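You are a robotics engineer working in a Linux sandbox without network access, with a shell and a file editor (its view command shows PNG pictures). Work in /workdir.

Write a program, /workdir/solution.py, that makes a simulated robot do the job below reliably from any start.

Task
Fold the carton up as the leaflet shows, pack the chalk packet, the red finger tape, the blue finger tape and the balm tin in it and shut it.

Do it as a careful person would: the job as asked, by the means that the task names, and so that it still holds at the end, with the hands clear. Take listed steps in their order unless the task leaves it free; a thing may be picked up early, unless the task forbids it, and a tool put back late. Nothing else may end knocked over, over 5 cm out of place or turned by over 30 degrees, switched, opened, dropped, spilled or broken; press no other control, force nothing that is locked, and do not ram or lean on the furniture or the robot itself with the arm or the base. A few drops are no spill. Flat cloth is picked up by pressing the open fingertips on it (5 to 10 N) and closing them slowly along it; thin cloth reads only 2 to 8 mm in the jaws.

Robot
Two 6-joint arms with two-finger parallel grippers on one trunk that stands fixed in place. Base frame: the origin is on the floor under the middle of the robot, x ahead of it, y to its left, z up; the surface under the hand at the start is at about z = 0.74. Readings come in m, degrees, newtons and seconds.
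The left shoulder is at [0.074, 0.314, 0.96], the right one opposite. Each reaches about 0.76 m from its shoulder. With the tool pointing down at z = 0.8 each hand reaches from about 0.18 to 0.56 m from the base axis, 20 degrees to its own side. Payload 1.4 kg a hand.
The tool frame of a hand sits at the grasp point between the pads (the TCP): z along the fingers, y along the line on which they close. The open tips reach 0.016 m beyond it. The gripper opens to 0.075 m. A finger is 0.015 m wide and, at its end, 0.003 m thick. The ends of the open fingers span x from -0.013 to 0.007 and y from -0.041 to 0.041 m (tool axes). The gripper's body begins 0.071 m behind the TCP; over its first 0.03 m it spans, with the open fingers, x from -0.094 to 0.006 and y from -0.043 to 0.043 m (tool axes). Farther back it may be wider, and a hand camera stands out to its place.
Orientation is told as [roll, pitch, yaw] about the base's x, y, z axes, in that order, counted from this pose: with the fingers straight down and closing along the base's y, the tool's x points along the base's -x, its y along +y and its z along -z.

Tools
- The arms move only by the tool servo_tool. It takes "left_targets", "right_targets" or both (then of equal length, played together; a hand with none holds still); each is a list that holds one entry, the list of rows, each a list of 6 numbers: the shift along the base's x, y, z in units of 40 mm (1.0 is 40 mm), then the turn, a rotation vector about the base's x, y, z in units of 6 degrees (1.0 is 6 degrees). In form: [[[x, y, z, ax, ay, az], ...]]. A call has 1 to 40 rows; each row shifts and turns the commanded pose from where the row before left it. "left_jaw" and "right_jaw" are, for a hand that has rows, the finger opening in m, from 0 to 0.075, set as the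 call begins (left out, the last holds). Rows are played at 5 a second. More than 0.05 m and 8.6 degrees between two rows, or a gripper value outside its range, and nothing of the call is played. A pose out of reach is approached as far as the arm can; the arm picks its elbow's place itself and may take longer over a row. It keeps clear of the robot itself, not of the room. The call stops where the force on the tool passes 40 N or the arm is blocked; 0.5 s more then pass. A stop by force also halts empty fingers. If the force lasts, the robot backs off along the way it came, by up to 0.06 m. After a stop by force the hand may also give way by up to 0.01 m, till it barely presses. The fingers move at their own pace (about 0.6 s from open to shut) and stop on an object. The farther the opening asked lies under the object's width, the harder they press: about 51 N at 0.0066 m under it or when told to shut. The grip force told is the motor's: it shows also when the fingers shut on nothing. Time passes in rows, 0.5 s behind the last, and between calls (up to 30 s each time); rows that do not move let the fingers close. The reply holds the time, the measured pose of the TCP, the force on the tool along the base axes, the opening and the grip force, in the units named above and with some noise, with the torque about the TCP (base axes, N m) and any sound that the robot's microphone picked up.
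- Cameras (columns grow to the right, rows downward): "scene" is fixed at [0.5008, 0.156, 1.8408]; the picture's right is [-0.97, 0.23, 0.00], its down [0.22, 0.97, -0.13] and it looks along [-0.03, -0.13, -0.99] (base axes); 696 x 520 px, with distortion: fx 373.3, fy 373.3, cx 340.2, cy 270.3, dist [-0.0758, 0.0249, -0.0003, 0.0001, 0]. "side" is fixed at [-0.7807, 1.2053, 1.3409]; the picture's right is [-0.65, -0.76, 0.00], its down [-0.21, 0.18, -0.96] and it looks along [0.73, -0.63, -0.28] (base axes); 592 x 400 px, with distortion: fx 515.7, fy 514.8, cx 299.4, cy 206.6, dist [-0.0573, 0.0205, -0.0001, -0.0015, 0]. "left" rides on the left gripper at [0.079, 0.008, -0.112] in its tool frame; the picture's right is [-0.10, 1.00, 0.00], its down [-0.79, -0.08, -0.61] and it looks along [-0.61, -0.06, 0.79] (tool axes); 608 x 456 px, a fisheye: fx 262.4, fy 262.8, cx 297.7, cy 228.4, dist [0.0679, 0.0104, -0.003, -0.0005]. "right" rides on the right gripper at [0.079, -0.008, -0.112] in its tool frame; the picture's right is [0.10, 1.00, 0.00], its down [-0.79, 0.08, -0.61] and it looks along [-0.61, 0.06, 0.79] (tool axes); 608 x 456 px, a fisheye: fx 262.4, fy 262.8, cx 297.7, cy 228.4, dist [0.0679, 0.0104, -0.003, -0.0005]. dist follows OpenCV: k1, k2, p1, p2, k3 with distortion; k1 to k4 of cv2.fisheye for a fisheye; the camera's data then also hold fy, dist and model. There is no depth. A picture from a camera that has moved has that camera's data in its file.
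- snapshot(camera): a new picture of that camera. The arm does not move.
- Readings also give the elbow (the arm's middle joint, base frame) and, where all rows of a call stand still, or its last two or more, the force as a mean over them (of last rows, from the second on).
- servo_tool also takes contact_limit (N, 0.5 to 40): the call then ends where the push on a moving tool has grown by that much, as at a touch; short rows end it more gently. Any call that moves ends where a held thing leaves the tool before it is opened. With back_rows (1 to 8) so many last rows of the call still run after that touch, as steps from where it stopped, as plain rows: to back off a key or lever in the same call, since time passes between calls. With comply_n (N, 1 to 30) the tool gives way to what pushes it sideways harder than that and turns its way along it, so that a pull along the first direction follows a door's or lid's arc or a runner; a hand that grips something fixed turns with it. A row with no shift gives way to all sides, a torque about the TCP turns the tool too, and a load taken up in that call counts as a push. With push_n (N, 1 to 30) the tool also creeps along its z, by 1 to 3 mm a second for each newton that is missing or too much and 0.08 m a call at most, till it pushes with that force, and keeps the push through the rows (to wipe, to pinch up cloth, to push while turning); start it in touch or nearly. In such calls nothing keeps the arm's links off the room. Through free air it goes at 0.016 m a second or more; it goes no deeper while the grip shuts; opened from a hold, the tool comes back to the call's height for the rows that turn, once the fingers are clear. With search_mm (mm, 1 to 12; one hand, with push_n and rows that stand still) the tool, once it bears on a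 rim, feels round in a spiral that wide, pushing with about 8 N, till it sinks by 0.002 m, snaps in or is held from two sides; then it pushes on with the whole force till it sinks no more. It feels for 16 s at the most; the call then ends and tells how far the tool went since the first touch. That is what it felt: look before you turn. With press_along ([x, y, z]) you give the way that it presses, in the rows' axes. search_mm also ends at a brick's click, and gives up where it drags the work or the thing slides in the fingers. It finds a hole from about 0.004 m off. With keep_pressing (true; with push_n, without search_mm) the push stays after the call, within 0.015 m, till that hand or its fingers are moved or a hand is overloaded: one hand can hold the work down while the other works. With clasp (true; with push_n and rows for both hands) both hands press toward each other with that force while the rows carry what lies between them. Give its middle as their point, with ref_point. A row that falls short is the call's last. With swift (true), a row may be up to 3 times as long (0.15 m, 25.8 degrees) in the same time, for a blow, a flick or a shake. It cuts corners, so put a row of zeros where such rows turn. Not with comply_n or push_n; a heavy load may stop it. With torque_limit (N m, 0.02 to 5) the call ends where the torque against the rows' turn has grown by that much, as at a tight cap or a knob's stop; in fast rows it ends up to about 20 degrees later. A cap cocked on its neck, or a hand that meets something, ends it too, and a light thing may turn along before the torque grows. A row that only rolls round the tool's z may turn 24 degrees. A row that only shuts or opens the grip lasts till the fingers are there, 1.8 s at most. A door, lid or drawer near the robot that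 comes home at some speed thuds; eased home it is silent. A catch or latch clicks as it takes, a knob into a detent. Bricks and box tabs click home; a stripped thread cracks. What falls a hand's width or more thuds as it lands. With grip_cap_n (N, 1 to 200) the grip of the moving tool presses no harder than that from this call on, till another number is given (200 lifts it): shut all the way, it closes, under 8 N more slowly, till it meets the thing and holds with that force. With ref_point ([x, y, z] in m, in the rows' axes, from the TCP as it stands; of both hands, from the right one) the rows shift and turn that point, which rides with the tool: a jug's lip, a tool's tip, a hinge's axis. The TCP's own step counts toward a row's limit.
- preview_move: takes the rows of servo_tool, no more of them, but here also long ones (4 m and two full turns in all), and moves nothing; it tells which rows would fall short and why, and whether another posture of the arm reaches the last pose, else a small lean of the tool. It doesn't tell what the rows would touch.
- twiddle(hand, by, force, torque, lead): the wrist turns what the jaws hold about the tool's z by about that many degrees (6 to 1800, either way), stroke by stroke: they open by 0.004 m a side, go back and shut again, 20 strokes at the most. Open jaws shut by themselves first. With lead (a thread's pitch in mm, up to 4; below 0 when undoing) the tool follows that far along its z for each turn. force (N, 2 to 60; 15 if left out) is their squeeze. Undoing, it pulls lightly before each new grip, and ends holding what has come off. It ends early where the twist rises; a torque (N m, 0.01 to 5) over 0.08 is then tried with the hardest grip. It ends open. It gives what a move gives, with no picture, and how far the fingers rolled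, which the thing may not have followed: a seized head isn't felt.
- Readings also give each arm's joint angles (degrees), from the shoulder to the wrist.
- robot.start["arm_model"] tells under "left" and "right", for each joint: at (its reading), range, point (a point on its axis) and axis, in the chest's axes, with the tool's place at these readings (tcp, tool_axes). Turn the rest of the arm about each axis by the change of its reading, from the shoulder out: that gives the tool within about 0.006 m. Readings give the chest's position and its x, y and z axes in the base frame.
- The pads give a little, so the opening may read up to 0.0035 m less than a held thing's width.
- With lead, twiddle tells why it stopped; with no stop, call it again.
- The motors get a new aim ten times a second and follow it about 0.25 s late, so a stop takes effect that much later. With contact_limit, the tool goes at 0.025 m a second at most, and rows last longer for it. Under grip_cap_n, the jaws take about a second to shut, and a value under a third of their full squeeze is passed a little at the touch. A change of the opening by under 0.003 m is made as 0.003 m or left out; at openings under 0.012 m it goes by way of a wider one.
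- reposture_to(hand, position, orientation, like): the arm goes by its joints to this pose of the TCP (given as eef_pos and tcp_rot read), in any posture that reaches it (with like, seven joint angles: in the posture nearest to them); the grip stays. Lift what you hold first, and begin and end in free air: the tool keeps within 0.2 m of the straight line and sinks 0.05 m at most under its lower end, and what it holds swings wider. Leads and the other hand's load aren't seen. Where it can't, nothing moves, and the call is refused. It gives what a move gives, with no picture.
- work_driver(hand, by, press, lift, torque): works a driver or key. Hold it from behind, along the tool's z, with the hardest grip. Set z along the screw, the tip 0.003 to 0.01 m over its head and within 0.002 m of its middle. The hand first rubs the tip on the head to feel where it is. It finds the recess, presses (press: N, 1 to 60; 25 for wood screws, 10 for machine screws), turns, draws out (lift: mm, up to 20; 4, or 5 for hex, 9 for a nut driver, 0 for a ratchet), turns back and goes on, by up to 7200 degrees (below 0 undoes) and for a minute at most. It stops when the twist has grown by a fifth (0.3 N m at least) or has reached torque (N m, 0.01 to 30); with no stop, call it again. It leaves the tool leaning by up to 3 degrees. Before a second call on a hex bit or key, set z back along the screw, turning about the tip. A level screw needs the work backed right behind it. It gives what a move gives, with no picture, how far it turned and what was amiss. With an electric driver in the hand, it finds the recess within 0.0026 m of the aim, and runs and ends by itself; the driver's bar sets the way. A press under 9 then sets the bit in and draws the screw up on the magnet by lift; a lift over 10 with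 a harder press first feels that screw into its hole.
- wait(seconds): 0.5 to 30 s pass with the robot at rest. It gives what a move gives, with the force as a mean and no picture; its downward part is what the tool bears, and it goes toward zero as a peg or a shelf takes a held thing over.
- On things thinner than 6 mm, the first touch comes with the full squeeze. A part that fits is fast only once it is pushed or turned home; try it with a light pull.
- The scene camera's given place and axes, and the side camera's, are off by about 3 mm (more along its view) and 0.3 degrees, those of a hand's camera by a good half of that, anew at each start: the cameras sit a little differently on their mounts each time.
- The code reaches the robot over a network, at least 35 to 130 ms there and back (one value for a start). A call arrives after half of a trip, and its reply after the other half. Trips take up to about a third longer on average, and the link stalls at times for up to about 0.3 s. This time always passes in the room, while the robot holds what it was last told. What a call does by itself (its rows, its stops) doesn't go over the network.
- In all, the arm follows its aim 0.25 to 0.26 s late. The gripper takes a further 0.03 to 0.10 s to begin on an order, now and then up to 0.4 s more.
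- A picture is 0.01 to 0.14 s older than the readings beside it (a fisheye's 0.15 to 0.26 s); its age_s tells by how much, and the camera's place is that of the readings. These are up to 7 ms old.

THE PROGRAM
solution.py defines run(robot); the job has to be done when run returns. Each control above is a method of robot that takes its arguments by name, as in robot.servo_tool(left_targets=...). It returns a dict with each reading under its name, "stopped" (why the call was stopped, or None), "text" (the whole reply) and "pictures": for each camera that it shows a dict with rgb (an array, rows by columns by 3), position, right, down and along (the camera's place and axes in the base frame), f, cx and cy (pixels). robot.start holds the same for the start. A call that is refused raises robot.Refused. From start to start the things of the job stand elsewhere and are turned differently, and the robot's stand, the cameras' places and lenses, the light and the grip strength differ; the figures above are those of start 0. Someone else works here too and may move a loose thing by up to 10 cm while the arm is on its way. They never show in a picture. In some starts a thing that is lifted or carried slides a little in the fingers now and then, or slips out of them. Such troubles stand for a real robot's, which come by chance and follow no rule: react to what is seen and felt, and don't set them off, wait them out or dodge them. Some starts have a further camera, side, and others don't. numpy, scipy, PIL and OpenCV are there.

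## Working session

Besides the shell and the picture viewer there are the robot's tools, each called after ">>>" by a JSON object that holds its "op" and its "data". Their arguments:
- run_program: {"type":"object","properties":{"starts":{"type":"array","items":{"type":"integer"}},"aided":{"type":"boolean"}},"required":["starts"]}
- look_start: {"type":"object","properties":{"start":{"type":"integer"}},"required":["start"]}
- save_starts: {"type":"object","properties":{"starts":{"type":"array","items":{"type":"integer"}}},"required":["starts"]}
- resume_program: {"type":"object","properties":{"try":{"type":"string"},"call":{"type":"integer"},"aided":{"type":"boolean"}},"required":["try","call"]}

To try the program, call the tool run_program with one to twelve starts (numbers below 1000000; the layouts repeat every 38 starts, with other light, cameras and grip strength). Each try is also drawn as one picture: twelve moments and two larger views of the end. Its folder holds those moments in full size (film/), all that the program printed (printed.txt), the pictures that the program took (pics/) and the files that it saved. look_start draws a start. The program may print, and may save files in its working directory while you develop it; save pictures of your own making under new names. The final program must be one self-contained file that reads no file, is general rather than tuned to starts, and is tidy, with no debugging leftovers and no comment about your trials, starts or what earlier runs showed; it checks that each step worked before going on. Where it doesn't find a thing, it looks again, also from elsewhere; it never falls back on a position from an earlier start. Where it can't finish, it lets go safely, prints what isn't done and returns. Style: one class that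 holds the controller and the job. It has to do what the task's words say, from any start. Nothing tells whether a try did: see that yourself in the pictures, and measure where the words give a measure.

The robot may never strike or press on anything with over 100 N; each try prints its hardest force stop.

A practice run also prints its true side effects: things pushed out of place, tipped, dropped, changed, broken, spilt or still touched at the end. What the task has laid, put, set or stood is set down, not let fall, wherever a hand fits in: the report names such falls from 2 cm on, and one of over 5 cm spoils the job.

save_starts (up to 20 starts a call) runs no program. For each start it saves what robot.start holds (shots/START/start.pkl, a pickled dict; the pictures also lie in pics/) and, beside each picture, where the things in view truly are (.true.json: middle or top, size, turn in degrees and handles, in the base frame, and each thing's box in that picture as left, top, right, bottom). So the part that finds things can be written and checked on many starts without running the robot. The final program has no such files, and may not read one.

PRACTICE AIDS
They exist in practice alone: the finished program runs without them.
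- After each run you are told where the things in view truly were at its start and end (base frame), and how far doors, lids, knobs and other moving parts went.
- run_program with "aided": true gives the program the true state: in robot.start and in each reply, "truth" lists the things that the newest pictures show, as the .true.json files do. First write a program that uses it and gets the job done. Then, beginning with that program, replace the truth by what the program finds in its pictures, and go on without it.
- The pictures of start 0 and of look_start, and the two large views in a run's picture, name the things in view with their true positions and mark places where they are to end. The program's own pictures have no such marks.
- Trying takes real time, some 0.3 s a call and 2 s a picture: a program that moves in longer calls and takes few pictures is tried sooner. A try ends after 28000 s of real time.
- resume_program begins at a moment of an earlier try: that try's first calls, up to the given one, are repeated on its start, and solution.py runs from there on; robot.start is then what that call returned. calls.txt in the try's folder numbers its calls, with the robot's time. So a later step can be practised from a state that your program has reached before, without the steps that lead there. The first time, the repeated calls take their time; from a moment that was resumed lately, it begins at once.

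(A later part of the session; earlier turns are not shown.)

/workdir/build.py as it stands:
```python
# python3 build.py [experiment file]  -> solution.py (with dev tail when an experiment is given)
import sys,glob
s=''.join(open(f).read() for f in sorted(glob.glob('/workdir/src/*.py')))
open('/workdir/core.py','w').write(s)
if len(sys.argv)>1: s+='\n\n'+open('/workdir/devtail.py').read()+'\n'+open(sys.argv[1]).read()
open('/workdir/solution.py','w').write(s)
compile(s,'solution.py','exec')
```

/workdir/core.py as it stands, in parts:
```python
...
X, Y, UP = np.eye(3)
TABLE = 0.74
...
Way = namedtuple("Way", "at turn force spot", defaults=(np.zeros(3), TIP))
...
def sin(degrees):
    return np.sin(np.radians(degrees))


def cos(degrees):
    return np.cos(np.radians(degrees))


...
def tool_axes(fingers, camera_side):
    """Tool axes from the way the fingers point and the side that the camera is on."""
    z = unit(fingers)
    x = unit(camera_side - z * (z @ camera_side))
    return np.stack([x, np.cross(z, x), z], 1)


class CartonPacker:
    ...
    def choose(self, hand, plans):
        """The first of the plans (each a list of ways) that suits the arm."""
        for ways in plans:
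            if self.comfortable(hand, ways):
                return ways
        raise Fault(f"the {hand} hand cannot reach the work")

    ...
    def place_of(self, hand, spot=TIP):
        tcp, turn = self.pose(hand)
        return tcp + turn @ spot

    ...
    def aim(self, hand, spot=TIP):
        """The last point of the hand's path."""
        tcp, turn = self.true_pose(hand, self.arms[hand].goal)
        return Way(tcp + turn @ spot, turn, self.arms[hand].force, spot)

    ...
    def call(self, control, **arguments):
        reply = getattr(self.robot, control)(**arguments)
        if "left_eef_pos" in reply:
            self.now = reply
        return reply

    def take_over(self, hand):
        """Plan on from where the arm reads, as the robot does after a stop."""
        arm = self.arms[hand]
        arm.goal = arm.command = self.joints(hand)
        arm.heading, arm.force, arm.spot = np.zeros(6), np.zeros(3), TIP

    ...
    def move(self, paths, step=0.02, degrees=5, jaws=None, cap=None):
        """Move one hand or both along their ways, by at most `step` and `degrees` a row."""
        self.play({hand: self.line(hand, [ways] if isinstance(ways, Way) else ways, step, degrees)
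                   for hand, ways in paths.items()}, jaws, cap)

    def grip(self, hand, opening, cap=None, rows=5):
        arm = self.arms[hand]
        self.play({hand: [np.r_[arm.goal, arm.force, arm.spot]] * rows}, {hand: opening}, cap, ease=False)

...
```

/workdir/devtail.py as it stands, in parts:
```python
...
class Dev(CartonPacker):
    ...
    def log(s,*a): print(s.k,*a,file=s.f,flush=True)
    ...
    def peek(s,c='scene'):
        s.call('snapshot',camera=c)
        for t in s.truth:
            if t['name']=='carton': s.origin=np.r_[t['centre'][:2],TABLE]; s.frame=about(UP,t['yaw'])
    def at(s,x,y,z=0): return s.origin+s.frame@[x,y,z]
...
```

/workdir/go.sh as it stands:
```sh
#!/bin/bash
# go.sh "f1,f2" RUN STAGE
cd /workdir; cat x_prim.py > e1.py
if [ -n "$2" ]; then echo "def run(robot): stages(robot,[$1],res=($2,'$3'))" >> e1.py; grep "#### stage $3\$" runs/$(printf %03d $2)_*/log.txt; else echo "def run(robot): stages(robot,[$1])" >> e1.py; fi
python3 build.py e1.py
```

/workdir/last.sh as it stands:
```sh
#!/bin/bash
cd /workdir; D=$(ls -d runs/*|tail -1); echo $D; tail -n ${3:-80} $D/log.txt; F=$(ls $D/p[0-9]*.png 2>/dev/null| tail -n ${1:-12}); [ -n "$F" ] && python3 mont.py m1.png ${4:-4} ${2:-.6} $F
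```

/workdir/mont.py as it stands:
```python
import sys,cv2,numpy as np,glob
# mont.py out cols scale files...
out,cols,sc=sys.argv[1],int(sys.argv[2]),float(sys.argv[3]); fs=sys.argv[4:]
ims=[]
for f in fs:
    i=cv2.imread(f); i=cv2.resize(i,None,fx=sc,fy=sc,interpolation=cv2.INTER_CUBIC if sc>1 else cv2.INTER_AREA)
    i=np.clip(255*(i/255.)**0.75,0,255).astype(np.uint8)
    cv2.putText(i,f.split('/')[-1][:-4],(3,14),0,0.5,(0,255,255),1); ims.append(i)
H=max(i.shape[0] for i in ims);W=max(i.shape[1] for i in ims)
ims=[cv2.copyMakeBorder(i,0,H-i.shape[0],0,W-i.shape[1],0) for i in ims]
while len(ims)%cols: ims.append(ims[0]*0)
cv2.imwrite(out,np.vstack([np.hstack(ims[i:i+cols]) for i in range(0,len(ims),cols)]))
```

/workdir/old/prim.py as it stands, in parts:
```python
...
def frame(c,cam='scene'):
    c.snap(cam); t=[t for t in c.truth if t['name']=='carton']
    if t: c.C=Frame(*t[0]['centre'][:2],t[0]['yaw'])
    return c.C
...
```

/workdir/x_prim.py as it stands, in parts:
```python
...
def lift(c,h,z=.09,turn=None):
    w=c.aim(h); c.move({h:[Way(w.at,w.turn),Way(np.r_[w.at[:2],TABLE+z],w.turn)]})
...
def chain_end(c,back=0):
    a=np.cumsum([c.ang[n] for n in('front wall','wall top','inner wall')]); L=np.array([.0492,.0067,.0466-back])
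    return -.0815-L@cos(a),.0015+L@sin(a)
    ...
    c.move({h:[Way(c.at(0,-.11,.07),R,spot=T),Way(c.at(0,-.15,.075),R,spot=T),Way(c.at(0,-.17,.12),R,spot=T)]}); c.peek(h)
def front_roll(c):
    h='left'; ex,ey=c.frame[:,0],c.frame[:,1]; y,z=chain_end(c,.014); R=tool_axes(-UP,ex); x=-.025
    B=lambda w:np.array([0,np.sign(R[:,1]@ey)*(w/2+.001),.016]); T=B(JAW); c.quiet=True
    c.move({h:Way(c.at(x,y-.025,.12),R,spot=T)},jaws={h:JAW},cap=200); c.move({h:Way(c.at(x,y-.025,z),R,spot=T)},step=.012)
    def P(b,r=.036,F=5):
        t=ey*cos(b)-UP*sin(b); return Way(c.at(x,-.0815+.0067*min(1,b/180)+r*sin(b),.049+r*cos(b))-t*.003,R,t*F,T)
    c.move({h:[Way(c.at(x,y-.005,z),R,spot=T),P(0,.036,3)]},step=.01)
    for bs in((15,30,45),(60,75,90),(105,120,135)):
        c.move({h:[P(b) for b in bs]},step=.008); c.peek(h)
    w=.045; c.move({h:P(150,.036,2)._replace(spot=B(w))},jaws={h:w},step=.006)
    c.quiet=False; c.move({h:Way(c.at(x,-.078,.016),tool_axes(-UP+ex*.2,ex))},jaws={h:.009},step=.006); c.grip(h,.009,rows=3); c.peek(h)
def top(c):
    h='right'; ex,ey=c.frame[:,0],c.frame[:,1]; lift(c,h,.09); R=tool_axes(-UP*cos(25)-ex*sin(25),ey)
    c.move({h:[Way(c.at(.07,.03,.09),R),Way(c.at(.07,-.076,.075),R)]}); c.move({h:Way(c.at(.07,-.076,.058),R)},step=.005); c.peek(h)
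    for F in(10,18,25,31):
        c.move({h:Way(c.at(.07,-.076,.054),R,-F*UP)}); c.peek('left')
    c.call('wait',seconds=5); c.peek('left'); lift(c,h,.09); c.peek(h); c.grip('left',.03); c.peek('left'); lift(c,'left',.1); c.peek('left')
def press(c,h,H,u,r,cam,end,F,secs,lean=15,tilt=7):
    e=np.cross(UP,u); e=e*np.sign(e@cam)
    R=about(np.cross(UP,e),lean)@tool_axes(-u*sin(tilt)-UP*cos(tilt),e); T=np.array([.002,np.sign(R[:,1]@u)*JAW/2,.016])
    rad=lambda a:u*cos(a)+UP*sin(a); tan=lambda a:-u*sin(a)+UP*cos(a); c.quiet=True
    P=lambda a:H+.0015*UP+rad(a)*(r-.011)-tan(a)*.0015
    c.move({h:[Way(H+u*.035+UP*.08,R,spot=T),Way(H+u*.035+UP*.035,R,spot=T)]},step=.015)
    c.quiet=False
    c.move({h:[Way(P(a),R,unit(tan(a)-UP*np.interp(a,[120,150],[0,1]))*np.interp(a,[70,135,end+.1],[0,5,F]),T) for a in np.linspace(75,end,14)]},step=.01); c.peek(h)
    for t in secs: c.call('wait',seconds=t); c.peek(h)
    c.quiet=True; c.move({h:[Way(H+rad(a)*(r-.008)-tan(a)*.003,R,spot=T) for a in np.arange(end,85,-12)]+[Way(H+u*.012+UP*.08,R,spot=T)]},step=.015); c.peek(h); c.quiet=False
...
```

View /workdir/m1.png

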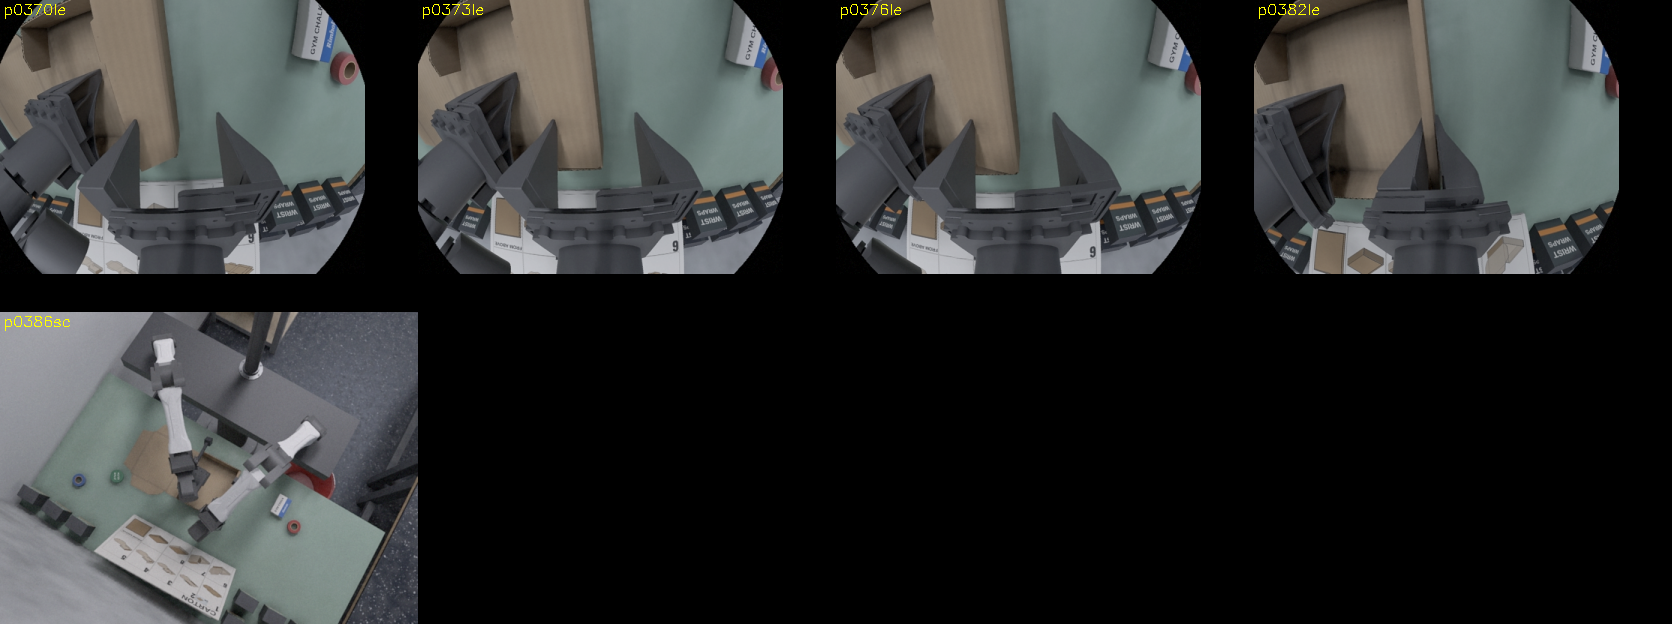

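View /workdir/start0/pics/000_scene.png

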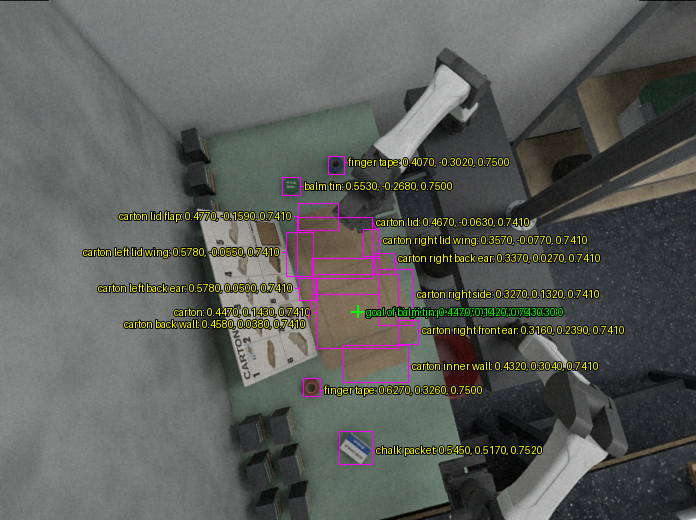

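```bash
cd /workdir; python3 - <<'E'
import re
s=open('x_prim.py').read()
a=s.index('def top(c):'); b=s.index('def press(')
s=s[:a]+'''def top(c):
    h='right'; ex,ey=c.frame[:,0],c.frame[:,1]; lift(c,h,.09)
    def plan(x,roll,lean,cam):
        R=tool_axes(-UP-ey*np.tan(np.radians(roll))-ex*np.tan(np.radians(lean)),cam); c.var=(x,roll,lean,cam)
        return [Way(c.at(x,.0,.09),R),Way(c.at(x,-.04,.08),R),Way(c.at(x,-.076,.068),R),Way(c.at(x,-.076,.058),R),Way(c.at(x,-.076,.054),R,-30*UP)]
    L=c.choose(h,(plan(x,r,l,cam) for r in(30,40,50) for x in(.055,.08) for l in(0,15) for cam in(-ex,ey))); c.log(c.var)
    c.move({h:L[:3]}); c.move({h:L[3]},step=.005); c.peek(h)
    for F in(10,18,25,31):
        c.move({h:L[4]._replace(force=-F*UP)}); c.peek('left')
    c.call('wait',seconds=5); c.peek('left'); c.move({h:[L[3],L[2],L[1]]}); c.peek(h); c.grip('left',.03); c.peek('left'); lift(c,'left',.1); c.peek('left')
'''+s[b:]
open('x_prim.py','w').write(s)
E
./go.sh top 41 top
```

```text
382 #### stage top
```

>>> {"op": "resume_program", "data": {"try": "runs/041_start23", "call": 382, "aided": true}}

```text
start 23: the program ran to its end; ended at 537 s after 31 calls; force stops 0; side effects: kit box front is still touched; kit box inner is still touched; picture: runs/042_start23/film.png
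truly, at the start (base frame, m): carton middle [0.348, 0.058, 0.741], turned -174.0 degrees; chalk packet middle [0.317, 0.348, 0.752], turned -179.0 degrees; carton inside top [0.348, 0.057, 0.743], turned -174.0 degrees; finger tape middle [0.357, 0.425, 0.75], turned -7.0 degrees; finger tape middle [0.62, -0.343, 0.75], turned 4.0 degrees; balm tin middle [0.534, -0.228, 0.75], turned 34.0 degrees; carton inner wall middle [0.332, 0.219, 0.741], turned to -0.0 degrees (shut 90.0, open 0.0); carton wall top middle [0.335, 0.192, 0.741], turned to -0.0 degrees (shut 90.0, open 0.0); carton front wall middle [0.338, 0.164, 0.741], turned to -0.0 degrees (shut 90.0, open 0.0); carton left front ear middle [0.458, 0.177, 0.741], turned to -0.0 degrees (shut 90.0, open 0.0); carton right back ear middle [0.238, -0.059, 0.741], turned to 0.0 degrees (shut 90.0, open 0.0); carton right front ear middle [0.217, 0.153, 0.741], turned to -0.0 degrees (shut 90.0, open 0.0); carton right lid wing middle [0.259, -0.162, 0.741], turned to 0.0 degrees (shut 90.0, open 0.0); carton back wall middle [0.359, -0.047, 0.741], turned to -0.0 degrees (shut 90.0, open 0.0); carton right side middle [0.228, 0.046, 0.741], turned to 0.0 degrees (shut 90.0, open 0.0); carton lid middle [0.369, -0.148, 0.741], turned to 0.0 degrees (shut 90.0, open 0.0)
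truly, at the end (base frame, m): carton middle [0.386, 0.095, 0.803], turned -178.0 degrees; chalk packet middle [0.317, 0.348, 0.752], turned -179.0 degrees; carton inside top [0.386, 0.093, 0.804], turned -178.0 degrees; finger tape middle [0.357, 0.425, 0.75], turned -7.0 degrees; finger tape middle [0.62, -0.343, 0.75], turned 4.0 degrees; balm tin middle [0.534, -0.228, 0.75], turned 34.0 degrees; carton inner wall middle [0.384, 0.151, 0.851], turned to 98.5 degrees (shut 90.0, open 0.0); carton front wall middle [0.383, 0.171, 0.845], turned to 86.9 degrees (shut 90.0, open 0.0); carton wall top middle [0.383, 0.164, 0.871], turned to 46.2 degrees (shut 90.0, open 0.0); carton right side middle [0.289, 0.086, 0.827], turned to 87.9 degrees (shut 90.0, open 0.0); carton right front ear middle [0.315, 0.164, 0.845], turned to 89.3 degrees (shut 90.0, open 0.0); carton left side middle [0.484, 0.094, 0.827], turned to 88.0 degrees (shut 90.0, open 0.0); carton right back ear middle [0.319, 0.005, 0.81], turned to 78.6 degrees (shut 90.0, open 0.0); carton back wall middle [0.391, -0.008, 0.781], turned to 0.9 degrees (shut 90.0, open 0.0); carton left back ear middle [0.46, 0.015, 0.811], turned to 87.2 degrees (shut 90.0, open 0.0); carton lid middle [0.395, -0.108, 0.762], turned to 1.0 degrees (shut 90.0, open 0.0)
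truly, parts that move: carton inner wall turns from 90 (shut) to 0 (open) degrees: -0 at the start, -0 to 119 on the way, 98.5 at the end; carton wall top turns from 90 (shut) to 0 (open) degrees: -0 at the start, -0 to 60.9 on the way, 46.2 at the end; carton front wall turns from 90 (shut) to 0 (open) degrees: -0 at the start, -0 to 91.8 on the way, 86.9 at the end; carton left front ear turns from 90 (shut) to 0 (open) degrees: -0 at the start, -0 to 105.8 on the way, 89.4 at the end; carton right back ear turns from 90 (shut) to 0 (open) degrees: 0 at the start, 0 to 78.8 on the way, 78.6 at the end; carton right front ear turns from 90 (shut) to 0 (open) degrees: -0 at the start, -0 to 103 on the way, 89.3 at the end; carton right lid wing turns from 90 (shut) to 0 (open) degrees: 0 at the start, 0 to 0 on the way, 0 at the end; carton back wall turns from 90 (shut) to 0 (open) degrees: -0 at the start, -0.4 to 0.9 on the way, 0.9 at the end
```

```bash
cd /workdir; ./last.sh 12 .6 60 4 | cut -c1-200
```

```text
runs/042_start23
382 #### stage top
384 r [377.  71. 827.] err [-1.4 -1.  -3. ] dr [-0.  0. -0.] F [-0. -0.  1.] w 0.0 g 42.4
385 !! SHORT right hand would fall short: row 5 (row 5: the arm would meet the other arm; short by 0.115 m and 20.0 degrees; another posture of the arm reaches the last pose
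386 (0.055, 30, 15, array([ 0.052, -0.999,  0.   ]))
388 r [328. 151. 812.] err [-0.6 -4.4  4. ] dr [-1. -0. -0.] F [ 1.  2. -3.] w 0.0 g 42.6
390 r [330. 156. 811.] err [ 1.3  1.1 12.8] dr [ 1. -1. -1.] F [ 1.  2. -5.] w 0.0 g 42.8
391     right iw=119 fw=90 wt=61 lfe=90 rfe=90 rs=88 ls=88 rbe=79 lbe=87 ([0.387, 0.087, 0.742], -179.0, 0)
393 r [311. 118. 745.] err [-18.2 -36.9 -49.4] dr [-8.  3. -1.] F [-2. -2. -1.] w 0.0 g 42.1
394     left iw=119 fw=90 wt=60 rs=88 lfe=90 rfe=90 ls=88 rbe=79 bw=1 lbe=87 ([0.385, 0.086, 0.742], -178.0, 0)
396 r [312. 121. 747.] err [-17.1 -34.  -46.6] dr [-8.  3. -1.] F [-3. -3. -9.] w 0.0 g 42.4
397     left iw=119 fw=90 wt=60 rs=88 lfe=90 rfe=90 ls=88 rbe=79 bw=1 lbe=87 ([0.385, 0.086, 0.742], -178.0, 0)
399 r [312. 122. 749.] err [-16.7 -32.7 -45.1] dr [-7.  3. -0.] F [ -3.  -4. -17.] w 0.0 g 42.1
400     left iw=119 fw=90 wt=60 rs=88 lfe=90 rfe=90 ls=88 rbe=79 bw=1 lbe=87 ([0.385, 0.086, 0.742], -178.0, 0)
402 r [312. 124. 746.] err [-17.  -31.5 -47.6] dr [-7.  3. -0.] F [ -4.  -6. -22.] w 0.0 g 42.7
403     left iw=119 fw=90 wt=60 rs=88 lfe=90 rfe=90 ls=88 rbe=79 bw=1 lbe=87 ([0.385, 0.086, 0.742], -178.0, 0)
405     left iw=119 fw=90 wt=60 rs=88 lfe=90 rfe=90 ls=88 rbe=79 bw=1 lbe=87 ([0.384, 0.085, 0.742], -178.0, 0)
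407 r [329. 117. 816.] err [-1.8 -2.  -3.7] dr [-1.  0.  0.] F [0. 0. 1.] w 0.0 g 42.1
408     right iw=119 fw=90 wt=60 lfe=90 rfe=90 rs=88 ls=88 rbe=79 lbe=87 ([0.383, 0.083, 0.742], -178.0, 0)
409 l [408. 161. 759.] err [-1.1 -0.   3. ] dr [-1.  1. -0.] F [ 0. -0. -3.] w 30.4 g 1.2
410     left iw=102 fw=88 wt=48 lfe=89 rs=88 rfe=89 ls=88 rbe=79 lbe=87 ([0.383, 0.091, 0.741], -177.0, 0)
412 l [412. 159. 839.] err [ 2.8 -1.7 -1.5] dr [-1.  0. -0.] F [-0.  0. -1.] w 30.4 g 1.5
413     left iw=98 fw=87 wt=46 lfe=89 rs=88 rfe=89 ls=88 rbe=79 bw=1 lbe=87 ([0.386, 0.095, 0.803], -178.0, 12)
413 #### stage end
```

```bash
cd /workdir
python3 - <<'E'
s=open('x_prim.py').read()
a=s.index('def front_roll(c):'); b=s.index('def press(')
s=s[:a]+'''def front_roll(c):
    h='left'; ex,ey=c.frame[:,0],c.frame[:,1]; y,z=chain_end(c,.016); x=0; r=.030
    Rt=lambda th:tool_axes(-UP*cos(th)+ey*sin(th),ex); R=Rt(20)
    B=lambda w:np.array([0,np.sign(R[:,1]@ey)*(w/2+.001),.016]); w=.055; c.quiet=True
    def P(b,fw,F,w,th=20):
        t=ey*cos(b)-UP*sin(b); m=np.clip(b-35,0,90)
        return Way(c.at(x,-.0815-.0492*cos(fw)+.0067*sin(m)+r*sin(b),.0015+.0492*sin(fw)+.0067*cos(m)+r*cos(b))-t*.002,Rt(th),F,B(w))
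    N=lambda b:6*(ey*cos(b)-UP*sin(b))
    c.move({h:Way(c.at(x,y-.02,.12),R,spot=B(w))},jaws={h:w},cap=200); c.move({h:Way(c.at(x,y-.02,z),R,spot=B(w))},step=.012)
    c.move({h:[Way(c.at(x,y-.005,z),R,spot=B(w)),P(0,90,N(0)/2,w)]},step=.01)
    c.quiet=False
    c.move({h:[P(b,90,N(b),w) for b in(15,30,45,60,72)]},step=.008); c.peek(h)
    c.move({h:[P(78,80,-7*UP,w)]},step=.005); c.peek(h)
    w=.039
    c.move({h:[P(84,85,-7*UP,w)]},step=.005,jaws={h:w}); c.peek(h)
    c.move({h:[P(105,88,-7*UP,w)]},step=.005); c.peek(h)
    c.move({h:[P(125,89,-6*UP,w)]},step=.005); c.peek(h)
    for b,w,th in((140,.031,15),(155,.023,8),(170,.015,0)):
        c.move({h:[P(b,90,-5*UP,w,th)]},step=.005,jaws={h:w}); c.peek(h)
    c.move({h:Way(c.at(x,-.078,.016),Rt(0),-4*UP)},jaws={h:.009},step=.006); c.grip(h,.009,rows=3); c.peek(h)
    c.grip(h,.005,rows=3); c.peek(h)
def let_go(c):
    h='left'; c.grip(h,.03); c.peek(h); c.grip(h,.06); c.peek(h); lift(c,h,.1); c.peek(h)
'''+s[b:]
open('x_prim.py','w').write(s)
E
./go.sh front_roll,let_go 41 front_roll
```

```text
361 #### stage front_roll
```

>>> {"op": "resume_program", "data": {"try": "runs/041_start23", "call": 361, "aided": true}}

```text
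start 23: the program ran to its end; ended at 521 s after 49 calls; force stops 0; side effects: none; picture: runs/043_start23/film.png
truly, at the start (base frame, m): carton middle [0.348, 0.058, 0.741], turned -174.0 degrees; chalk packet middle [0.317, 0.348, 0.752], turned -179.0 degrees; carton inside top [0.348, 0.057, 0.743], turned -174.0 degrees; finger tape middle [0.357, 0.425, 0.75], turned -7.0 degrees; finger tape middle [0.62, -0.343, 0.75], turned 4.0 degrees; balm tin middle [0.534, -0.228, 0.75], turned 34.0 degrees; carton inner wall middle [0.332, 0.219, 0.741], turned to -0.0 degrees (shut 90.0, open 0.0); carton wall top middle [0.335, 0.192, 0.741], turned to -0.0 degrees (shut 90.0, open 0.0); carton front wall middle [0.338, 0.164, 0.741], turned to -0.0 degrees (shut 90.0, open 0.0); carton left front ear middle [0.458, 0.177, 0.741], turned to -0.0 degrees (shut 90.0, open 0.0); carton right back ear middle [0.238, -0.059, 0.741], turned to 0.0 degrees (shut 90.0, open 0.0); carton right front ear middle [0.217, 0.153, 0.741], turned to -0.0 degrees (shut 90.0, open 0.0); carton right lid wing middle [0.259, -0.162, 0.741], turned to 0.0 degrees (shut 90.0, open 0.0); carton back wall middle [0.359, -0.047, 0.741], turned to -0.0 degrees (shut 90.0, open 0.0); carton right side middle [0.228, 0.046, 0.741], turned to 0.0 degrees (shut 90.0, open 0.0); carton lid middle [0.369, -0.148, 0.741], turned to 0.0 degrees (shut 90.0, open 0.0)
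truly, at the end (base frame, m): carton middle [0.388, 0.083, 0.742], turned -178.0 degrees; chalk packet middle [0.317, 0.348, 0.752], turned -179.0 degrees; carton inside top [0.388, 0.081, 0.743], turned -178.0 degrees; finger tape middle [0.357, 0.425, 0.75], turned -7.0 degrees; finger tape middle [0.62, -0.343, 0.75], turned 4.0 degrees; balm tin middle [0.534, -0.228, 0.75], turned 34.0 degrees; carton inner wall middle [0.385, 0.174, 0.797], turned to 71.1 degrees (shut 90.0, open 0.0); carton wall top middle [0.384, 0.195, 0.784], turned to 30.7 degrees (shut 90.0, open 0.0); carton right side middle [0.291, 0.079, 0.766], turned to 87.8 degrees (shut 90.0, open 0.0); carton right back ear middle [0.322, -0.004, 0.767], turned to 78.7 degrees (shut 90.0, open 0.0); carton back wall middle [0.393, -0.023, 0.742], turned to -0.0 degrees (shut 90.0, open 0.0); carton front wall middle [0.384, 0.18, 0.761], turned to 52.0 degrees (shut 90.0, open 0.0); carton left back ear middle [0.462, 0.006, 0.767], turned to 87.2 degrees (shut 90.0, open 0.0); carton right front ear middle [0.317, 0.159, 0.767], turned to 87.7 degrees (shut 90.0, open 0.0); carton left front ear middle [0.453, 0.165, 0.767], turned to 88.6 degrees (shut 90.0, open 0.0); carton left side middle [0.486, 0.087, 0.766], turned to 87.8 degrees (shut 90.0, open 0.0)
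truly, parts that move: carton inner wall turns from 90 (shut) to 0 (open) degrees: -0 at the start, -0 to 122.7 on the way, 71.1 at the end; carton wall top turns from 90 (shut) to 0 (open) degrees: -0 at the start, -0 to 58.1 on the way, 30.7 at the end; carton front wall turns from 90 (shut) to 0 (open) degrees: -0 at the start, -0 to 90.7 on the way, 52 at the end; carton left front ear turns from 90 (shut) to 0 (open) degrees: -0 at the start, -0 to 92.4 on the way, 88.6 at the end; carton right back ear turns from 90 (shut) to 0 (open) degrees: 0 at the start, 0 to 78.8 on the way, 78.7 at the end; carton right front ear turns from 90 (shut) to 0 (open) degrees: -0 at the start, -0 to 92.5 on the way, 87.7 at the end; carton right lid wing turns from 90 (shut) to 0 (open) degrees: 0 at the start, 0 to 0 on the way, 0 at the end; carton back wall turns from 90 (shut) to 0 (open) degrees: -0 at the start, -0 to 0.1 on the way, -0 at the end
```

```bash
cd /workdir; ./last.sh 16 .6 60 4 | cut -c1-200
```

```text
runs/043_start23
361 #### stage front_roll
369 l [390. 122. 807.] err [ 4.6 -9.7 -0.6] dr [-2. -1. -0.] F [-1.  1. -4.] w 55.0 g 1.2
370     left iw=44 wt=27 fw=91 lfe=92 rfe=92 rs=83 rbe=79 lbe=87 ls=84 ([0.388, 0.082, 0.741], -177.0, 0)
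372 l [388. 131. 801.] err [ 3.2 -7.  -1.8] dr [-2. -1.  0.] F [-1.  2. -6.] w 55.0 g 1.3
373     left wt=28 iw=54 fw=87 lfe=91 rfe=89 rs=83 rbe=79 lbe=87 ls=84 ([0.388, 0.082, 0.741], -177.0, 0)
375 l [388. 138. 791.] err [ 2.9  4.7 -8.9] dr [ 2. -0. -0.] F [-0.  0. -4.] w 39.0 g 1.0
376     left wt=30 iw=78 fw=79 lfe=91 rfe=88 rs=83 rbe=79 lbe=87 ls=84 ([0.388, 0.082, 0.741], -177.0, 0)
378 l [386. 133. 778.] err [ 0.9  4.  -9.2] dr [ 2. -0. -0.] F [-1.  1. -3.] w 39.4 g 0.6
379     left wt=30 iw=95 fw=86 rfe=89 lfe=90 rs=85 rbe=79 lbe=87 ls=85 ([0.388, 0.082, 0.741], -177.0, 0)
381 l [386. 136. 767.] err [ 0.4  4.1 -8.5] dr [ 2. -0.  0.] F [-1.  1. -2.] w 39.4 g 1.3
382     left fw=89 iw=110 wt=30 rfe=89 lfe=89 rs=85 rbe=79 lbe=87 ls=85 ([0.388, 0.082, 0.741], -177.0, 0)
384 l [385. 133. 767.] err [-0.5 -2.6 -2.1] dr [-0.  1. -0.] F [ 0.  1. -4.] w 31.4 g 1.1
385     left iw=112 wt=27 fw=89 rfe=89 lfe=89 rs=85 rbe=79 lbe=87 ls=85 ([0.388, 0.082, 0.741], -177.0, 0)
387 !! STOP stopped in row 5 (left hand): the held thing left the tool; the commanded pose is now the measured one
389 l [384. 141. 762.] err [-1.1 -1.7 -2.2] dr [-0.  0. -0.] F [ 0.  0. -4.] w 22.1 g 2.4
390     left iw=123 fw=90 wt=32 rfe=90 lfe=90 rs=87 rbe=79 lbe=87 ls=87 ([0.388, 0.082, 0.741], -177.0, 0)
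392 !! STOP stopped in row 5 (left hand): the held thing left the tool; the commanded pose is now the measured one
394 l [383. 148. 759.] err [-1.6 -1.3 -2.5] dr [-0.  0. -0.] F [ 0.  0. -3.] w 15.4 g 2.8
395     left iw=121 fw=90 wt=46 rfe=90 lfe=90 rs=87 rbe=79 lbe=87 ls=87 ([0.388, 0.083, 0.741], -177.0, 0)
397 !! STOP stopped in row 5 (left hand): the held thing left the tool; the commanded pose is now the measured one
399 l [384. 162. 757.] err [-0.2  1.3  1.4] dr [ 1. -0.  0.] F [ 0. -0. -4.] w 8.3 g 52.8
400 l [384. 162. 757.] err [-0.2  1.3  1.3] dr [ 1. -0.  0.] F [ 0. -0. -4.] w 8.3 g 53.2
401     left iw=122 fw=91 wt=58 rfe=90 lfe=90 rs=88 rbe=79 lbe=87 ls=88 ([0.388, 0.083, 0.742], -177.0, 0)
402 l [384. 162. 757.] err [-0.2  1.6  1.3] dr [1. 0. 0.] F [ 0. -0. -4.] w 8.3 g 33.7
403     left iw=121 fw=91 wt=58 rfe=90 lfe=90 rs=88 rbe=79 lbe=87 ls=88 ([0.388, 0.083, 0.742], -177.0, 0)
403 #### stage let_go
404 l [383. 160. 759.] err [-1.  -1.1  2.9] dr [0. 0. 0.] F [ 0.  0. -5.] w 30.4 g 0.0
405     left iw=105 fw=88 wt=45 rfe=89 lfe=89 rbe=79 rs=88 lbe=87 ls=88 ([0.388, 0.09, 0.741], -177.0, 0)
406 l [384. 161. 759.] err [-0.3  0.6  3. ] dr [1. 0. 0.] F [ 0. -0. -5.] w 60.5 g 0.1
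407     left fw=67 iw=71 wt=31 rfe=88 lfe=89 rbe=79 rs=88 lbe=87 ls=88 ([0.388, 0.09, 0.742], -177.0, 0)
409 l [385. 166. 838.] err [ 0.8  5.  -2.4] dr [ 1. -0. -0.] F [-0. -1.  1.] w 60.5 g 0.0
410     left iw=71 wt=31 rs=88 rbe=79 fw=52 lbe=87 rfe=88 lfe=89 ls=88 ([0.388, 0.083, 0.742], -178.0, 0)
410 #### stage end
```

```bash
cd /workdir; cat >> x_prim.py <<'E'
def shear(c):
    h='left'; ex,ey=c.frame[:,0],c.frame[:,1]; x=0; N=30
    Rt=lambda th:tool_axes(-UP*cos(th)+ey*sin(th),ex); sg=np.sign(Rt(0)[:,1]@ey); c.quiet=False
    c.grip(h,0,cap=N,rows=3); p=c.place_of(h); hh=TABLE+.051-p[2]; top=p+UP*hh-ey*.0045
    for th in(0,5,10,15,20,25):
        w=.009+hh*sin(th); M=N*(hh+.012)*min(1,th/4+.3); F=15
        R=Rt(-th); S=np.array([0,-sg*w/2,.016-hh]); d=ey*M/F
        c.move({h:Way(top+d,R,-F*UP,S+R.T@d)},degrees=2,step=.01); c.peek(h)
    c.move({h:Way(p,Rt(-10))},jaws={h:.03},cap=200); c.peek(h)
E
./go.sh shear,let_go 43 let_go
```

```text
403 #### stage let_go
```

>>> {"op": "resume_program", "data": {"try": "runs/043_start23", "call": 403, "aided": true}}

```text
start 23: the program ran to its end; ended at 535 s after 29 calls; force stops 0; side effects: none; picture: runs/044_start23/film.png
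truly, at the start (base frame, m): carton middle [0.348, 0.058, 0.741], turned -174.0 degrees; chalk packet middle [0.317, 0.348, 0.752], turned -179.0 degrees; carton inside top [0.348, 0.057, 0.743], turned -174.0 degrees; finger tape middle [0.357, 0.425, 0.75], turned -7.0 degrees; finger tape middle [0.62, -0.343, 0.75], turned 4.0 degrees; balm tin middle [0.534, -0.228, 0.75], turned 34.0 degrees; carton inner wall middle [0.332, 0.219, 0.741], turned to -0.0 degrees (shut 90.0, open 0.0); carton wall top middle [0.335, 0.192, 0.741], turned to -0.0 degrees (shut 90.0, open 0.0); carton front wall middle [0.338, 0.164, 0.741], turned to -0.0 degrees (shut 90.0, open 0.0); carton left front ear middle [0.458, 0.177, 0.741], turned to -0.0 degrees (shut 90.0, open 0.0); carton right back ear middle [0.238, -0.059, 0.741], turned to 0.0 degrees (shut 90.0, open 0.0); carton right front ear middle [0.217, 0.153, 0.741], turned to -0.0 degrees (shut 90.0, open 0.0); carton right lid wing middle [0.259, -0.162, 0.741], turned to 0.0 degrees (shut 90.0, open 0.0); carton back wall middle [0.359, -0.047, 0.741], turned to -0.0 degrees (shut 90.0, open 0.0); carton right side middle [0.228, 0.046, 0.741], turned to 0.0 degrees (shut 90.0, open 0.0); carton lid middle [0.369, -0.148, 0.741], turned to 0.0 degrees (shut 90.0, open 0.0)
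truly, at the end (base frame, m): carton middle [0.384, 0.092, 0.742], turned -180.0 degrees; chalk packet middle [0.317, 0.348, 0.752], turned -179.0 degrees; carton inside top [0.384, 0.091, 0.743], turned -180.0 degrees; finger tape middle [0.357, 0.425, 0.75], turned -7.0 degrees; finger tape middle [0.62, -0.343, 0.75], turned 4.0 degrees; balm tin middle [0.534, -0.228, 0.75], turned 34.0 degrees; carton inner wall middle [0.383, 0.182, 0.796], turned to 71.1 degrees (shut 90.0, open 0.0); carton back wall middle [0.385, -0.014, 0.742], turned to -0.0 degrees (shut 90.0, open 0.0); carton right back ear middle [0.314, 0.008, 0.767], turned to 78.5 degrees (shut 90.0, open 0.0); carton wall top middle [0.383, 0.204, 0.784], turned to 33.9 degrees (shut 90.0, open 0.0); carton right side middle [0.287, 0.092, 0.766], turned to 88.1 degrees (shut 90.0, open 0.0); carton left back ear middle [0.454, 0.013, 0.767], turned to 87.0 degrees (shut 90.0, open 0.0); carton front wall middle [0.383, 0.189, 0.761], turned to 52.0 degrees (shut 90.0, open 0.0); carton left side middle [0.481, 0.093, 0.766], turned to 88.1 degrees (shut 90.0, open 0.0); carton right front ear middle [0.315, 0.171, 0.767], turned to 87.7 degrees (shut 90.0, open 0.0); carton left front ear middle [0.451, 0.172, 0.767], turned to 88.4 degrees (shut 90.0, open 0.0)
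truly, parts that move: carton inner wall turns from 90 (shut) to 0 (open) degrees: -0 at the start, -0 to 122.7 on the way, 71.1 at the end; carton wall top turns from 90 (shut) to 0 (open) degrees: -0 at the start, -0 to 60.4 on the way, 33.9 at the end; carton front wall turns from 90 (shut) to 0 (open) degrees: -0 at the start, -0 to 90.7 on the way, 52 at the end; carton left front ear turns from 90 (shut) to 0 (open) degrees: -0 at the start, -0 to 92.4 on the way, 88.4 at the end; carton right back ear turns from 90 (shut) to 0 (open) degrees: 0 at the start, 0 to 78.8 on the way, 78.5 at the end; carton right front ear turns from 90 (shut) to 0 (open) degrees: -0 at the start, -0 to 92.5 on the way, 87.7 at the end; carton right lid wing turns from 90 (shut) to 0 (open) degrees: 0 at the start, 0 to 0 on the way, 0 at the end; carton back wall turns from 90 (shut) to 0 (open) degrees: -0 at the start, -0.1 to 4 on the way, -0 at the end
```

```bash
cd /workdir; ./last.sh 16 .6 60 4 | cut -c1-200
```

```text
runs/044_start23
403 #### stage shear
404 l [384. 162. 757.] err [-0.2  1.6  1.1] dr [1. 0. 0.] F [ 0. -0. -4.] w 8.3 g 34.1
406 l [386. 138. 793.] err [ 1.6 -1.5  1.7] dr [ 0. -1.  0.] F [ -0.   0. -14.] w 8.3 g 34.2
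407     left iw=120 fw=90 wt=59 rfe=90 lfe=90 rs=88 rbe=79 lbe=87 ls=88 ([0.388, 0.083, 0.742], -177.0, 0)
409 l [390.  72. 795.] err [ 2.1 -3.5  3.7] dr [-1.  0.  1.] F [ -0.   0. -17.] w 9.3 g 32.1
410     left iw=119 fw=90 wt=60 rfe=90 lfe=90 rs=88 rbe=79 lbe=87 ls=88 ([0.388, 0.083, 0.741], -177.0, 0)
412 l [389.  76. 803.] err [ 0.8  0.4 11.7] dr [-6. -0.  1.] F [ -2.  -4. -30.] w 9.3 g 32.5
413     left iw=119 fw=90 wt=60 rfe=90 lfe=90 rs=88 rbe=79 lbe=87 ls=88 ([0.388, 0.083, 0.741], -177.0, 0)
415 l [387.  81. 810.] err [-1.1  5.3 19.3] dr [-12.  -0.   1.] F [ -4.  -9. -42.] w 9.3 g 32.0
416     left iw=119 fw=90 wt=60 rfe=90 lfe=90 rs=88 rbe=79 lbe=87 ls=88 ([0.388, 0.083, 0.741], -177.0, 0)
418 l [385.  86. 818.] err [-3.3 10.8 26.9] dr [-17.  -0.   1.] F [ -5. -13. -54.] w 9.3 g 32.8
419     left iw=119 fw=90 wt=60 rfe=90 lfe=90 rs=88 rbe=79 lbe=87 ls=88 ([0.388, 0.083, 0.741], -177.0, 0)
421 l [383.  93. 825.] err [-5.8 17.1 33.8] dr [-22.  -0.   1.] F [ -7. -17. -65.] w 9.3 g 32.6
422     left iw=119 fw=90 wt=60 rfe=90 lfe=90 rs=88 rbe=79 lbe=87 ls=88 ([0.388, 0.083, 0.741], -177.0, 0)
424 l [364. 184. 754.] err [-20.   21.8  -3.7] dr [-16.   3.  -0.] F [ -9.  -1. -33.] w 29.4 g 3.4
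425     left fw=88 iw=108 wt=45 rfe=89 bw=4 lfe=89 rbe=79 lbe=87 rs=88 ls=88 ([0.379, 0.109, 0.747], -178.0, 4)
425 #### stage let_go
426 l [363. 184. 754.] err [-20.4  21.7  -3.2] dr [-16.   3.  -0.] F [ -9.  -1. -34.] w 29.4 g 3.5
427     left fw=88 iw=108 wt=45 rfe=89 bw=4 lfe=89 rbe=79 lbe=87 rs=88 ls=88 ([0.379, 0.109, 0.747], -178.0, 4)
428 l [365. 182. 758.] err [-18.4  19.8   0.8] dr [-17.   2.  -1.] F [ -9.  -1. -37.] w 60.5 g 0.1
429     left fw=57 iw=71 wt=34 rfe=88 lfe=88 rbe=78 lbe=87 rs=88 ls=88 ([0.38, 0.099, 0.742], -178.0, 0)
431 l [367. 182. 845.] err [-16.5  19.4   5.3] dr [-17.   3.  -0.] F [ -9.  -2. -40.] w 60.5 g 0.1
432     left iw=71 rbe=78 wt=34 rs=88 lbe=87 fw=52 ls=88 rfe=88 lfe=88 ([0.384, 0.092, 0.742], -180.0, 0)
432 #### stage end
```

```bash
cd /workdir; grep -A3 -E "^(408|409|411|412|415) " runs/044_start23/texts.txt | cut -c1-420 | head -40
```

```text
408 preview_move every row is in reach
409 servo_tool time: 519.0
left_eef_pos: [0.3801, 0.1562, 0.7711]
left_tcp_rot: [3.8, -1.2, 2.2]
left_wrist_force: [-0.9, -0.5, 17.7]
--
411 preview_move every row is in reach
412 servo_tool time: 520.8
left_eef_pos: [0.3802, 0.1563, 0.7711]
left_tcp_rot: [3.9, -1.2, 2.2]
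left_wrist_force: [-0.8, -1.5, 18.0]
--
415 servo_tool time: 522.7
left_eef_pos: [0.3802, 0.1563, 0.7711]
left_tcp_rot: [3.9, -1.3, 2.2]
left_wrist_force: [-2.3, -1.3, 17.1]
```

View /workdir/m1.png

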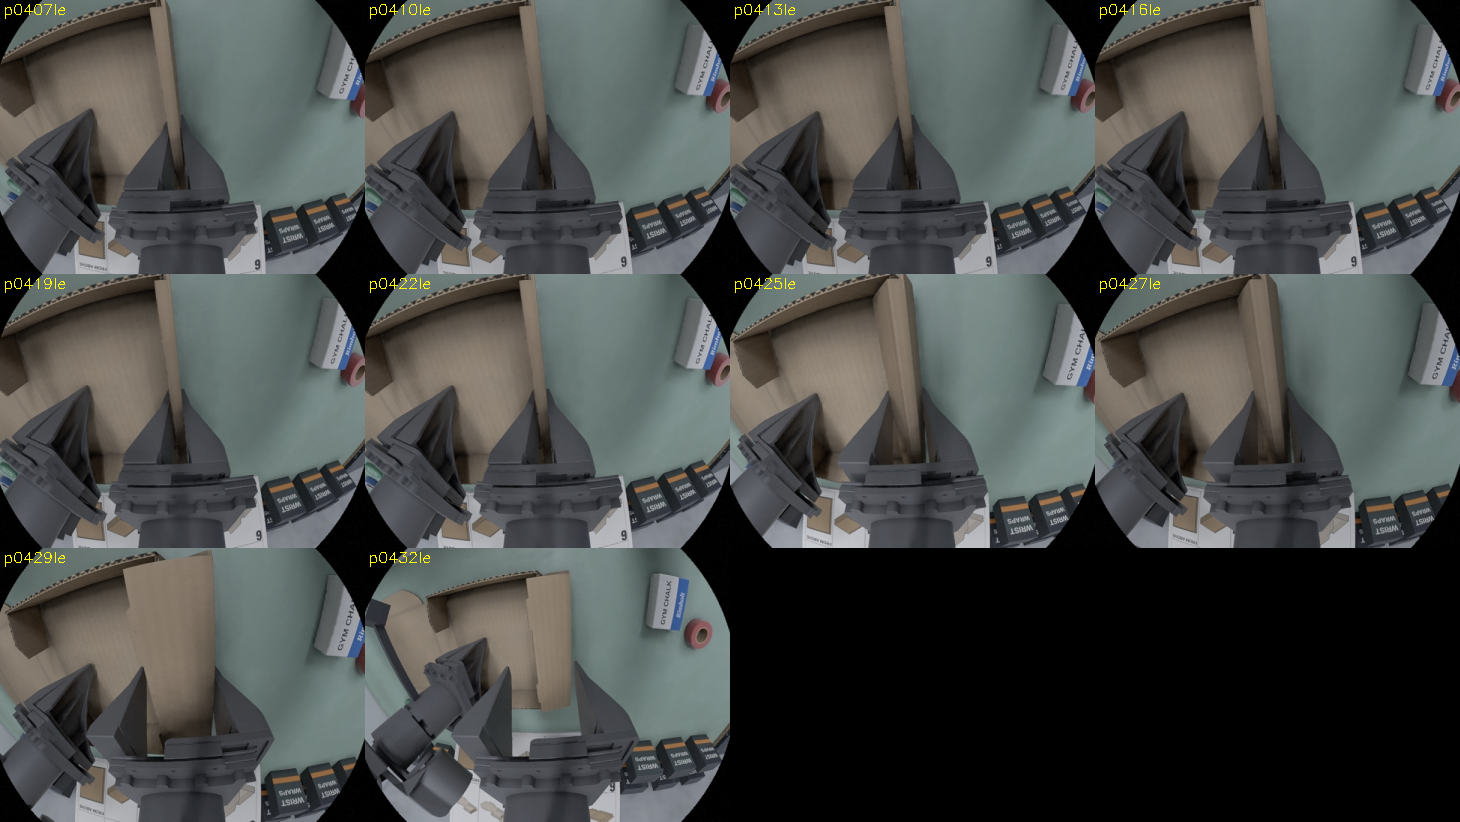

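```bash
cd /workdir; grep -A24 -E "^(412) " runs/044_start23/texts.txt | cut -c1-420; sed -n '405,416p' runs/044_start23/calls.txt | cut -c1-300
```

```text
412 servo_tool time: 520.8
left_eef_pos: [0.3802, 0.1563, 0.7711]
left_tcp_rot: [3.9, -1.2, 2.2]
left_wrist_force: [-0.8, -1.5, 18.0]
left_torque: [-0.84, 0.0, 0.13]
left_width: 0.0093
left_gripper_force: 32.5
left_joint angles: [23.1, 40.1, 0.0, 100.1, 40.3, 94.0, 25.3]
left_elbow: [0.235, 0.226, 1.162]
right_eef_pos: [0.3743, 0.0687, 0.7609]
right_tcp_rot: [17.6, 0.2, -1.9]
right_wrist_force: [0.9, -0.6, 0.1]
right_torque: [0.0, 0.01, 0.01]
right_width: 0.0
right_gripper_force: 41.9
right_joint angles: [41.6, 55.8, 0.0, 75.5, 36.5, 77.1, 44.9]
right_elbow: [0.238, -0.142, 1.108]
left joints allow a turn about the tool's z of: [0.0, -90.0]
chest position: [-0.0002, -0.0001, 0.9598]
chest axes: [[1.0, 0.0, 0.0002], [0.0, 1.0, 0.0001], [-0.0002, -0.0001, 1.0]]
413 snapshot taken
414 preview_move every row is in reach
415 servo_tool time: 522.7
left_eef_pos: [0.3802, 0.1563, 0.7711]
left_tcp_rot: [3.9, -1.3, 2.2]
405 515.2 s preview_move
406 517.1 s servo_tool
407 517.1 s snapshot
408 517.2 s preview_move
409 519.0 s servo_tool
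410 519.0 s snapshot
411 519.1 s preview_move
412 520.8 s servo_tool
413 520.9 s snapshot
414 520.9 s preview_move
415 522.7 s servo_tool
416 522.7 s snapshot
```

```bash
cd /workdir
python3 - <<'E'
s=open('x_prim.py').read()
s=s.replace("""    c.grip(h,0,cap=N,rows=3); p=c.place_of(h)""","""    c.take_over('right'); lift(c,'right',.1); c.move({'right':Way(c.at(0,.2,.12),c.aim('right').turn)})
    c.grip(h,0,cap=N,rows=3); p=c.place_of(h)""")
open('x_prim.py','w').write(s)
E
./go.sh shear,let_go 43 let_go
```

```text
403 #### stage let_go
```

>>> {"op": "resume_program", "data": {"try": "runs/043_start23", "call": 403, "aided": true}}

```text
start 23: the program ran to its end; ended at 541 s after 33 calls; force stops 0; side effects: none; picture: runs/045_start23/film.png
truly, at the start (base frame, m): carton middle [0.348, 0.058, 0.741], turned -174.0 degrees; chalk packet middle [0.317, 0.348, 0.752], turned -179.0 degrees; carton inside top [0.348, 0.057, 0.743], turned -174.0 degrees; finger tape middle [0.357, 0.425, 0.75], turned -7.0 degrees; finger tape middle [0.62, -0.343, 0.75], turned 4.0 degrees; balm tin middle [0.534, -0.228, 0.75], turned 34.0 degrees; carton inner wall middle [0.332, 0.219, 0.741], turned to -0.0 degrees (shut 90.0, open 0.0); carton wall top middle [0.335, 0.192, 0.741], turned to -0.0 degrees (shut 90.0, open 0.0); carton front wall middle [0.338, 0.164, 0.741], turned to -0.0 degrees (shut 90.0, open 0.0); carton left front ear middle [0.458, 0.177, 0.741], turned to -0.0 degrees (shut 90.0, open 0.0); carton right back ear middle [0.238, -0.059, 0.741], turned to 0.0 degrees (shut 90.0, open 0.0); carton right front ear middle [0.217, 0.153, 0.741], turned to -0.0 degrees (shut 90.0, open 0.0); carton right lid wing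 middle [0.259, -0.162, 0.741], turned to 0.0 degrees (shut 90.0, open 0.0); carton back wall middle [0.359, -0.047, 0.741], turned to -0.0 degrees (shut 90.0, open 0.0); carton right side middle [0.228, 0.046, 0.741], turned to 0.0 degrees (shut 90.0, open 0.0); carton lid middle [0.369, -0.148, 0.741], turned to 0.0 degrees (shut 90.0, open 0.0)
truly, at the end (base frame, m): carton middle [0.388, 0.078, 0.742], turned -178.0 degrees; chalk packet middle [0.317, 0.348, 0.752], turned -179.0 degrees; carton inside top [0.388, 0.076, 0.743], turned -178.0 degrees; finger tape middle [0.357, 0.425, 0.75], turned -7.0 degrees; finger tape middle [0.62, -0.343, 0.75], turned 4.0 degrees; balm tin middle [0.534, -0.228, 0.75], turned 34.0 degrees; carton inner wall middle [0.385, 0.167, 0.796], turned to 71.2 degrees (shut 90.0, open 0.0); carton wall top middle [0.384, 0.189, 0.784], turned to 35.7 degrees (shut 90.0, open 0.0); carton front wall middle [0.385, 0.174, 0.761], turned to 52.1 degrees (shut 90.0, open 0.0); carton right front ear middle [0.317, 0.155, 0.767], turned to 87.7 degrees (shut 90.0, open 0.0); carton left front ear middle [0.453, 0.159, 0.767], turned to 88.5 degrees (shut 90.0, open 0.0); carton lid middle [0.395, -0.13, 0.741], turned to -0.0 degrees (shut 90.0, open 0.0); carton right side middle [0.291, 0.074, 0.766], turned to 88.2 degrees (shut 90.0, open 0.0); carton left side middle [0.485, 0.081, 0.766], turned to 88.2 degrees (shut 90.0, open 0.0); carton back wall middle [0.391, -0.029, 0.742], turned to -0.0 degrees (shut 90.0, open 0.0); carton lid flap middle [0.398, -0.226, 0.742], turned to 0.0 degrees (shut 90.0, open 0.0)
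truly, parts that move: carton inner wall turns from 90 (shut) to 0 (open) degrees: -0 at the start, -0 to 121.2 on the way, 71.2 at the end; carton wall top turns from 90 (shut) to 0 (open) degrees: -0 at the start, -0 to 64.3 on the way, 35.7 at the end; carton front wall turns from 90 (shut) to 0 (open) degrees: -0 at the start, -0 to 90.6 on the way, 52.1 at the end; carton left front ear turns from 90 (shut) to 0 (open) degrees: -0 at the start, -0 to 88.5 on the way, 88.5 at the end; carton right back ear turns from 90 (shut) to 0 (open) degrees: 0 at the start, 0 to 78.8 on the way, 78.6 at the end; carton right front ear turns from 90 (shut) to 0 (open) degrees: -0 at the start, -0 to 90 on the way, 87.7 at the end; carton right lid wing turns from 90 (shut) to 0 (open) degrees: 0 at the start, 0 to 0.1 on the way, 0.1 at the end; carton back wall turns from 90 (shut) to 0 (open) degrees: -0 at the start, -0.2 to -0 on the way, -0 at the end
```

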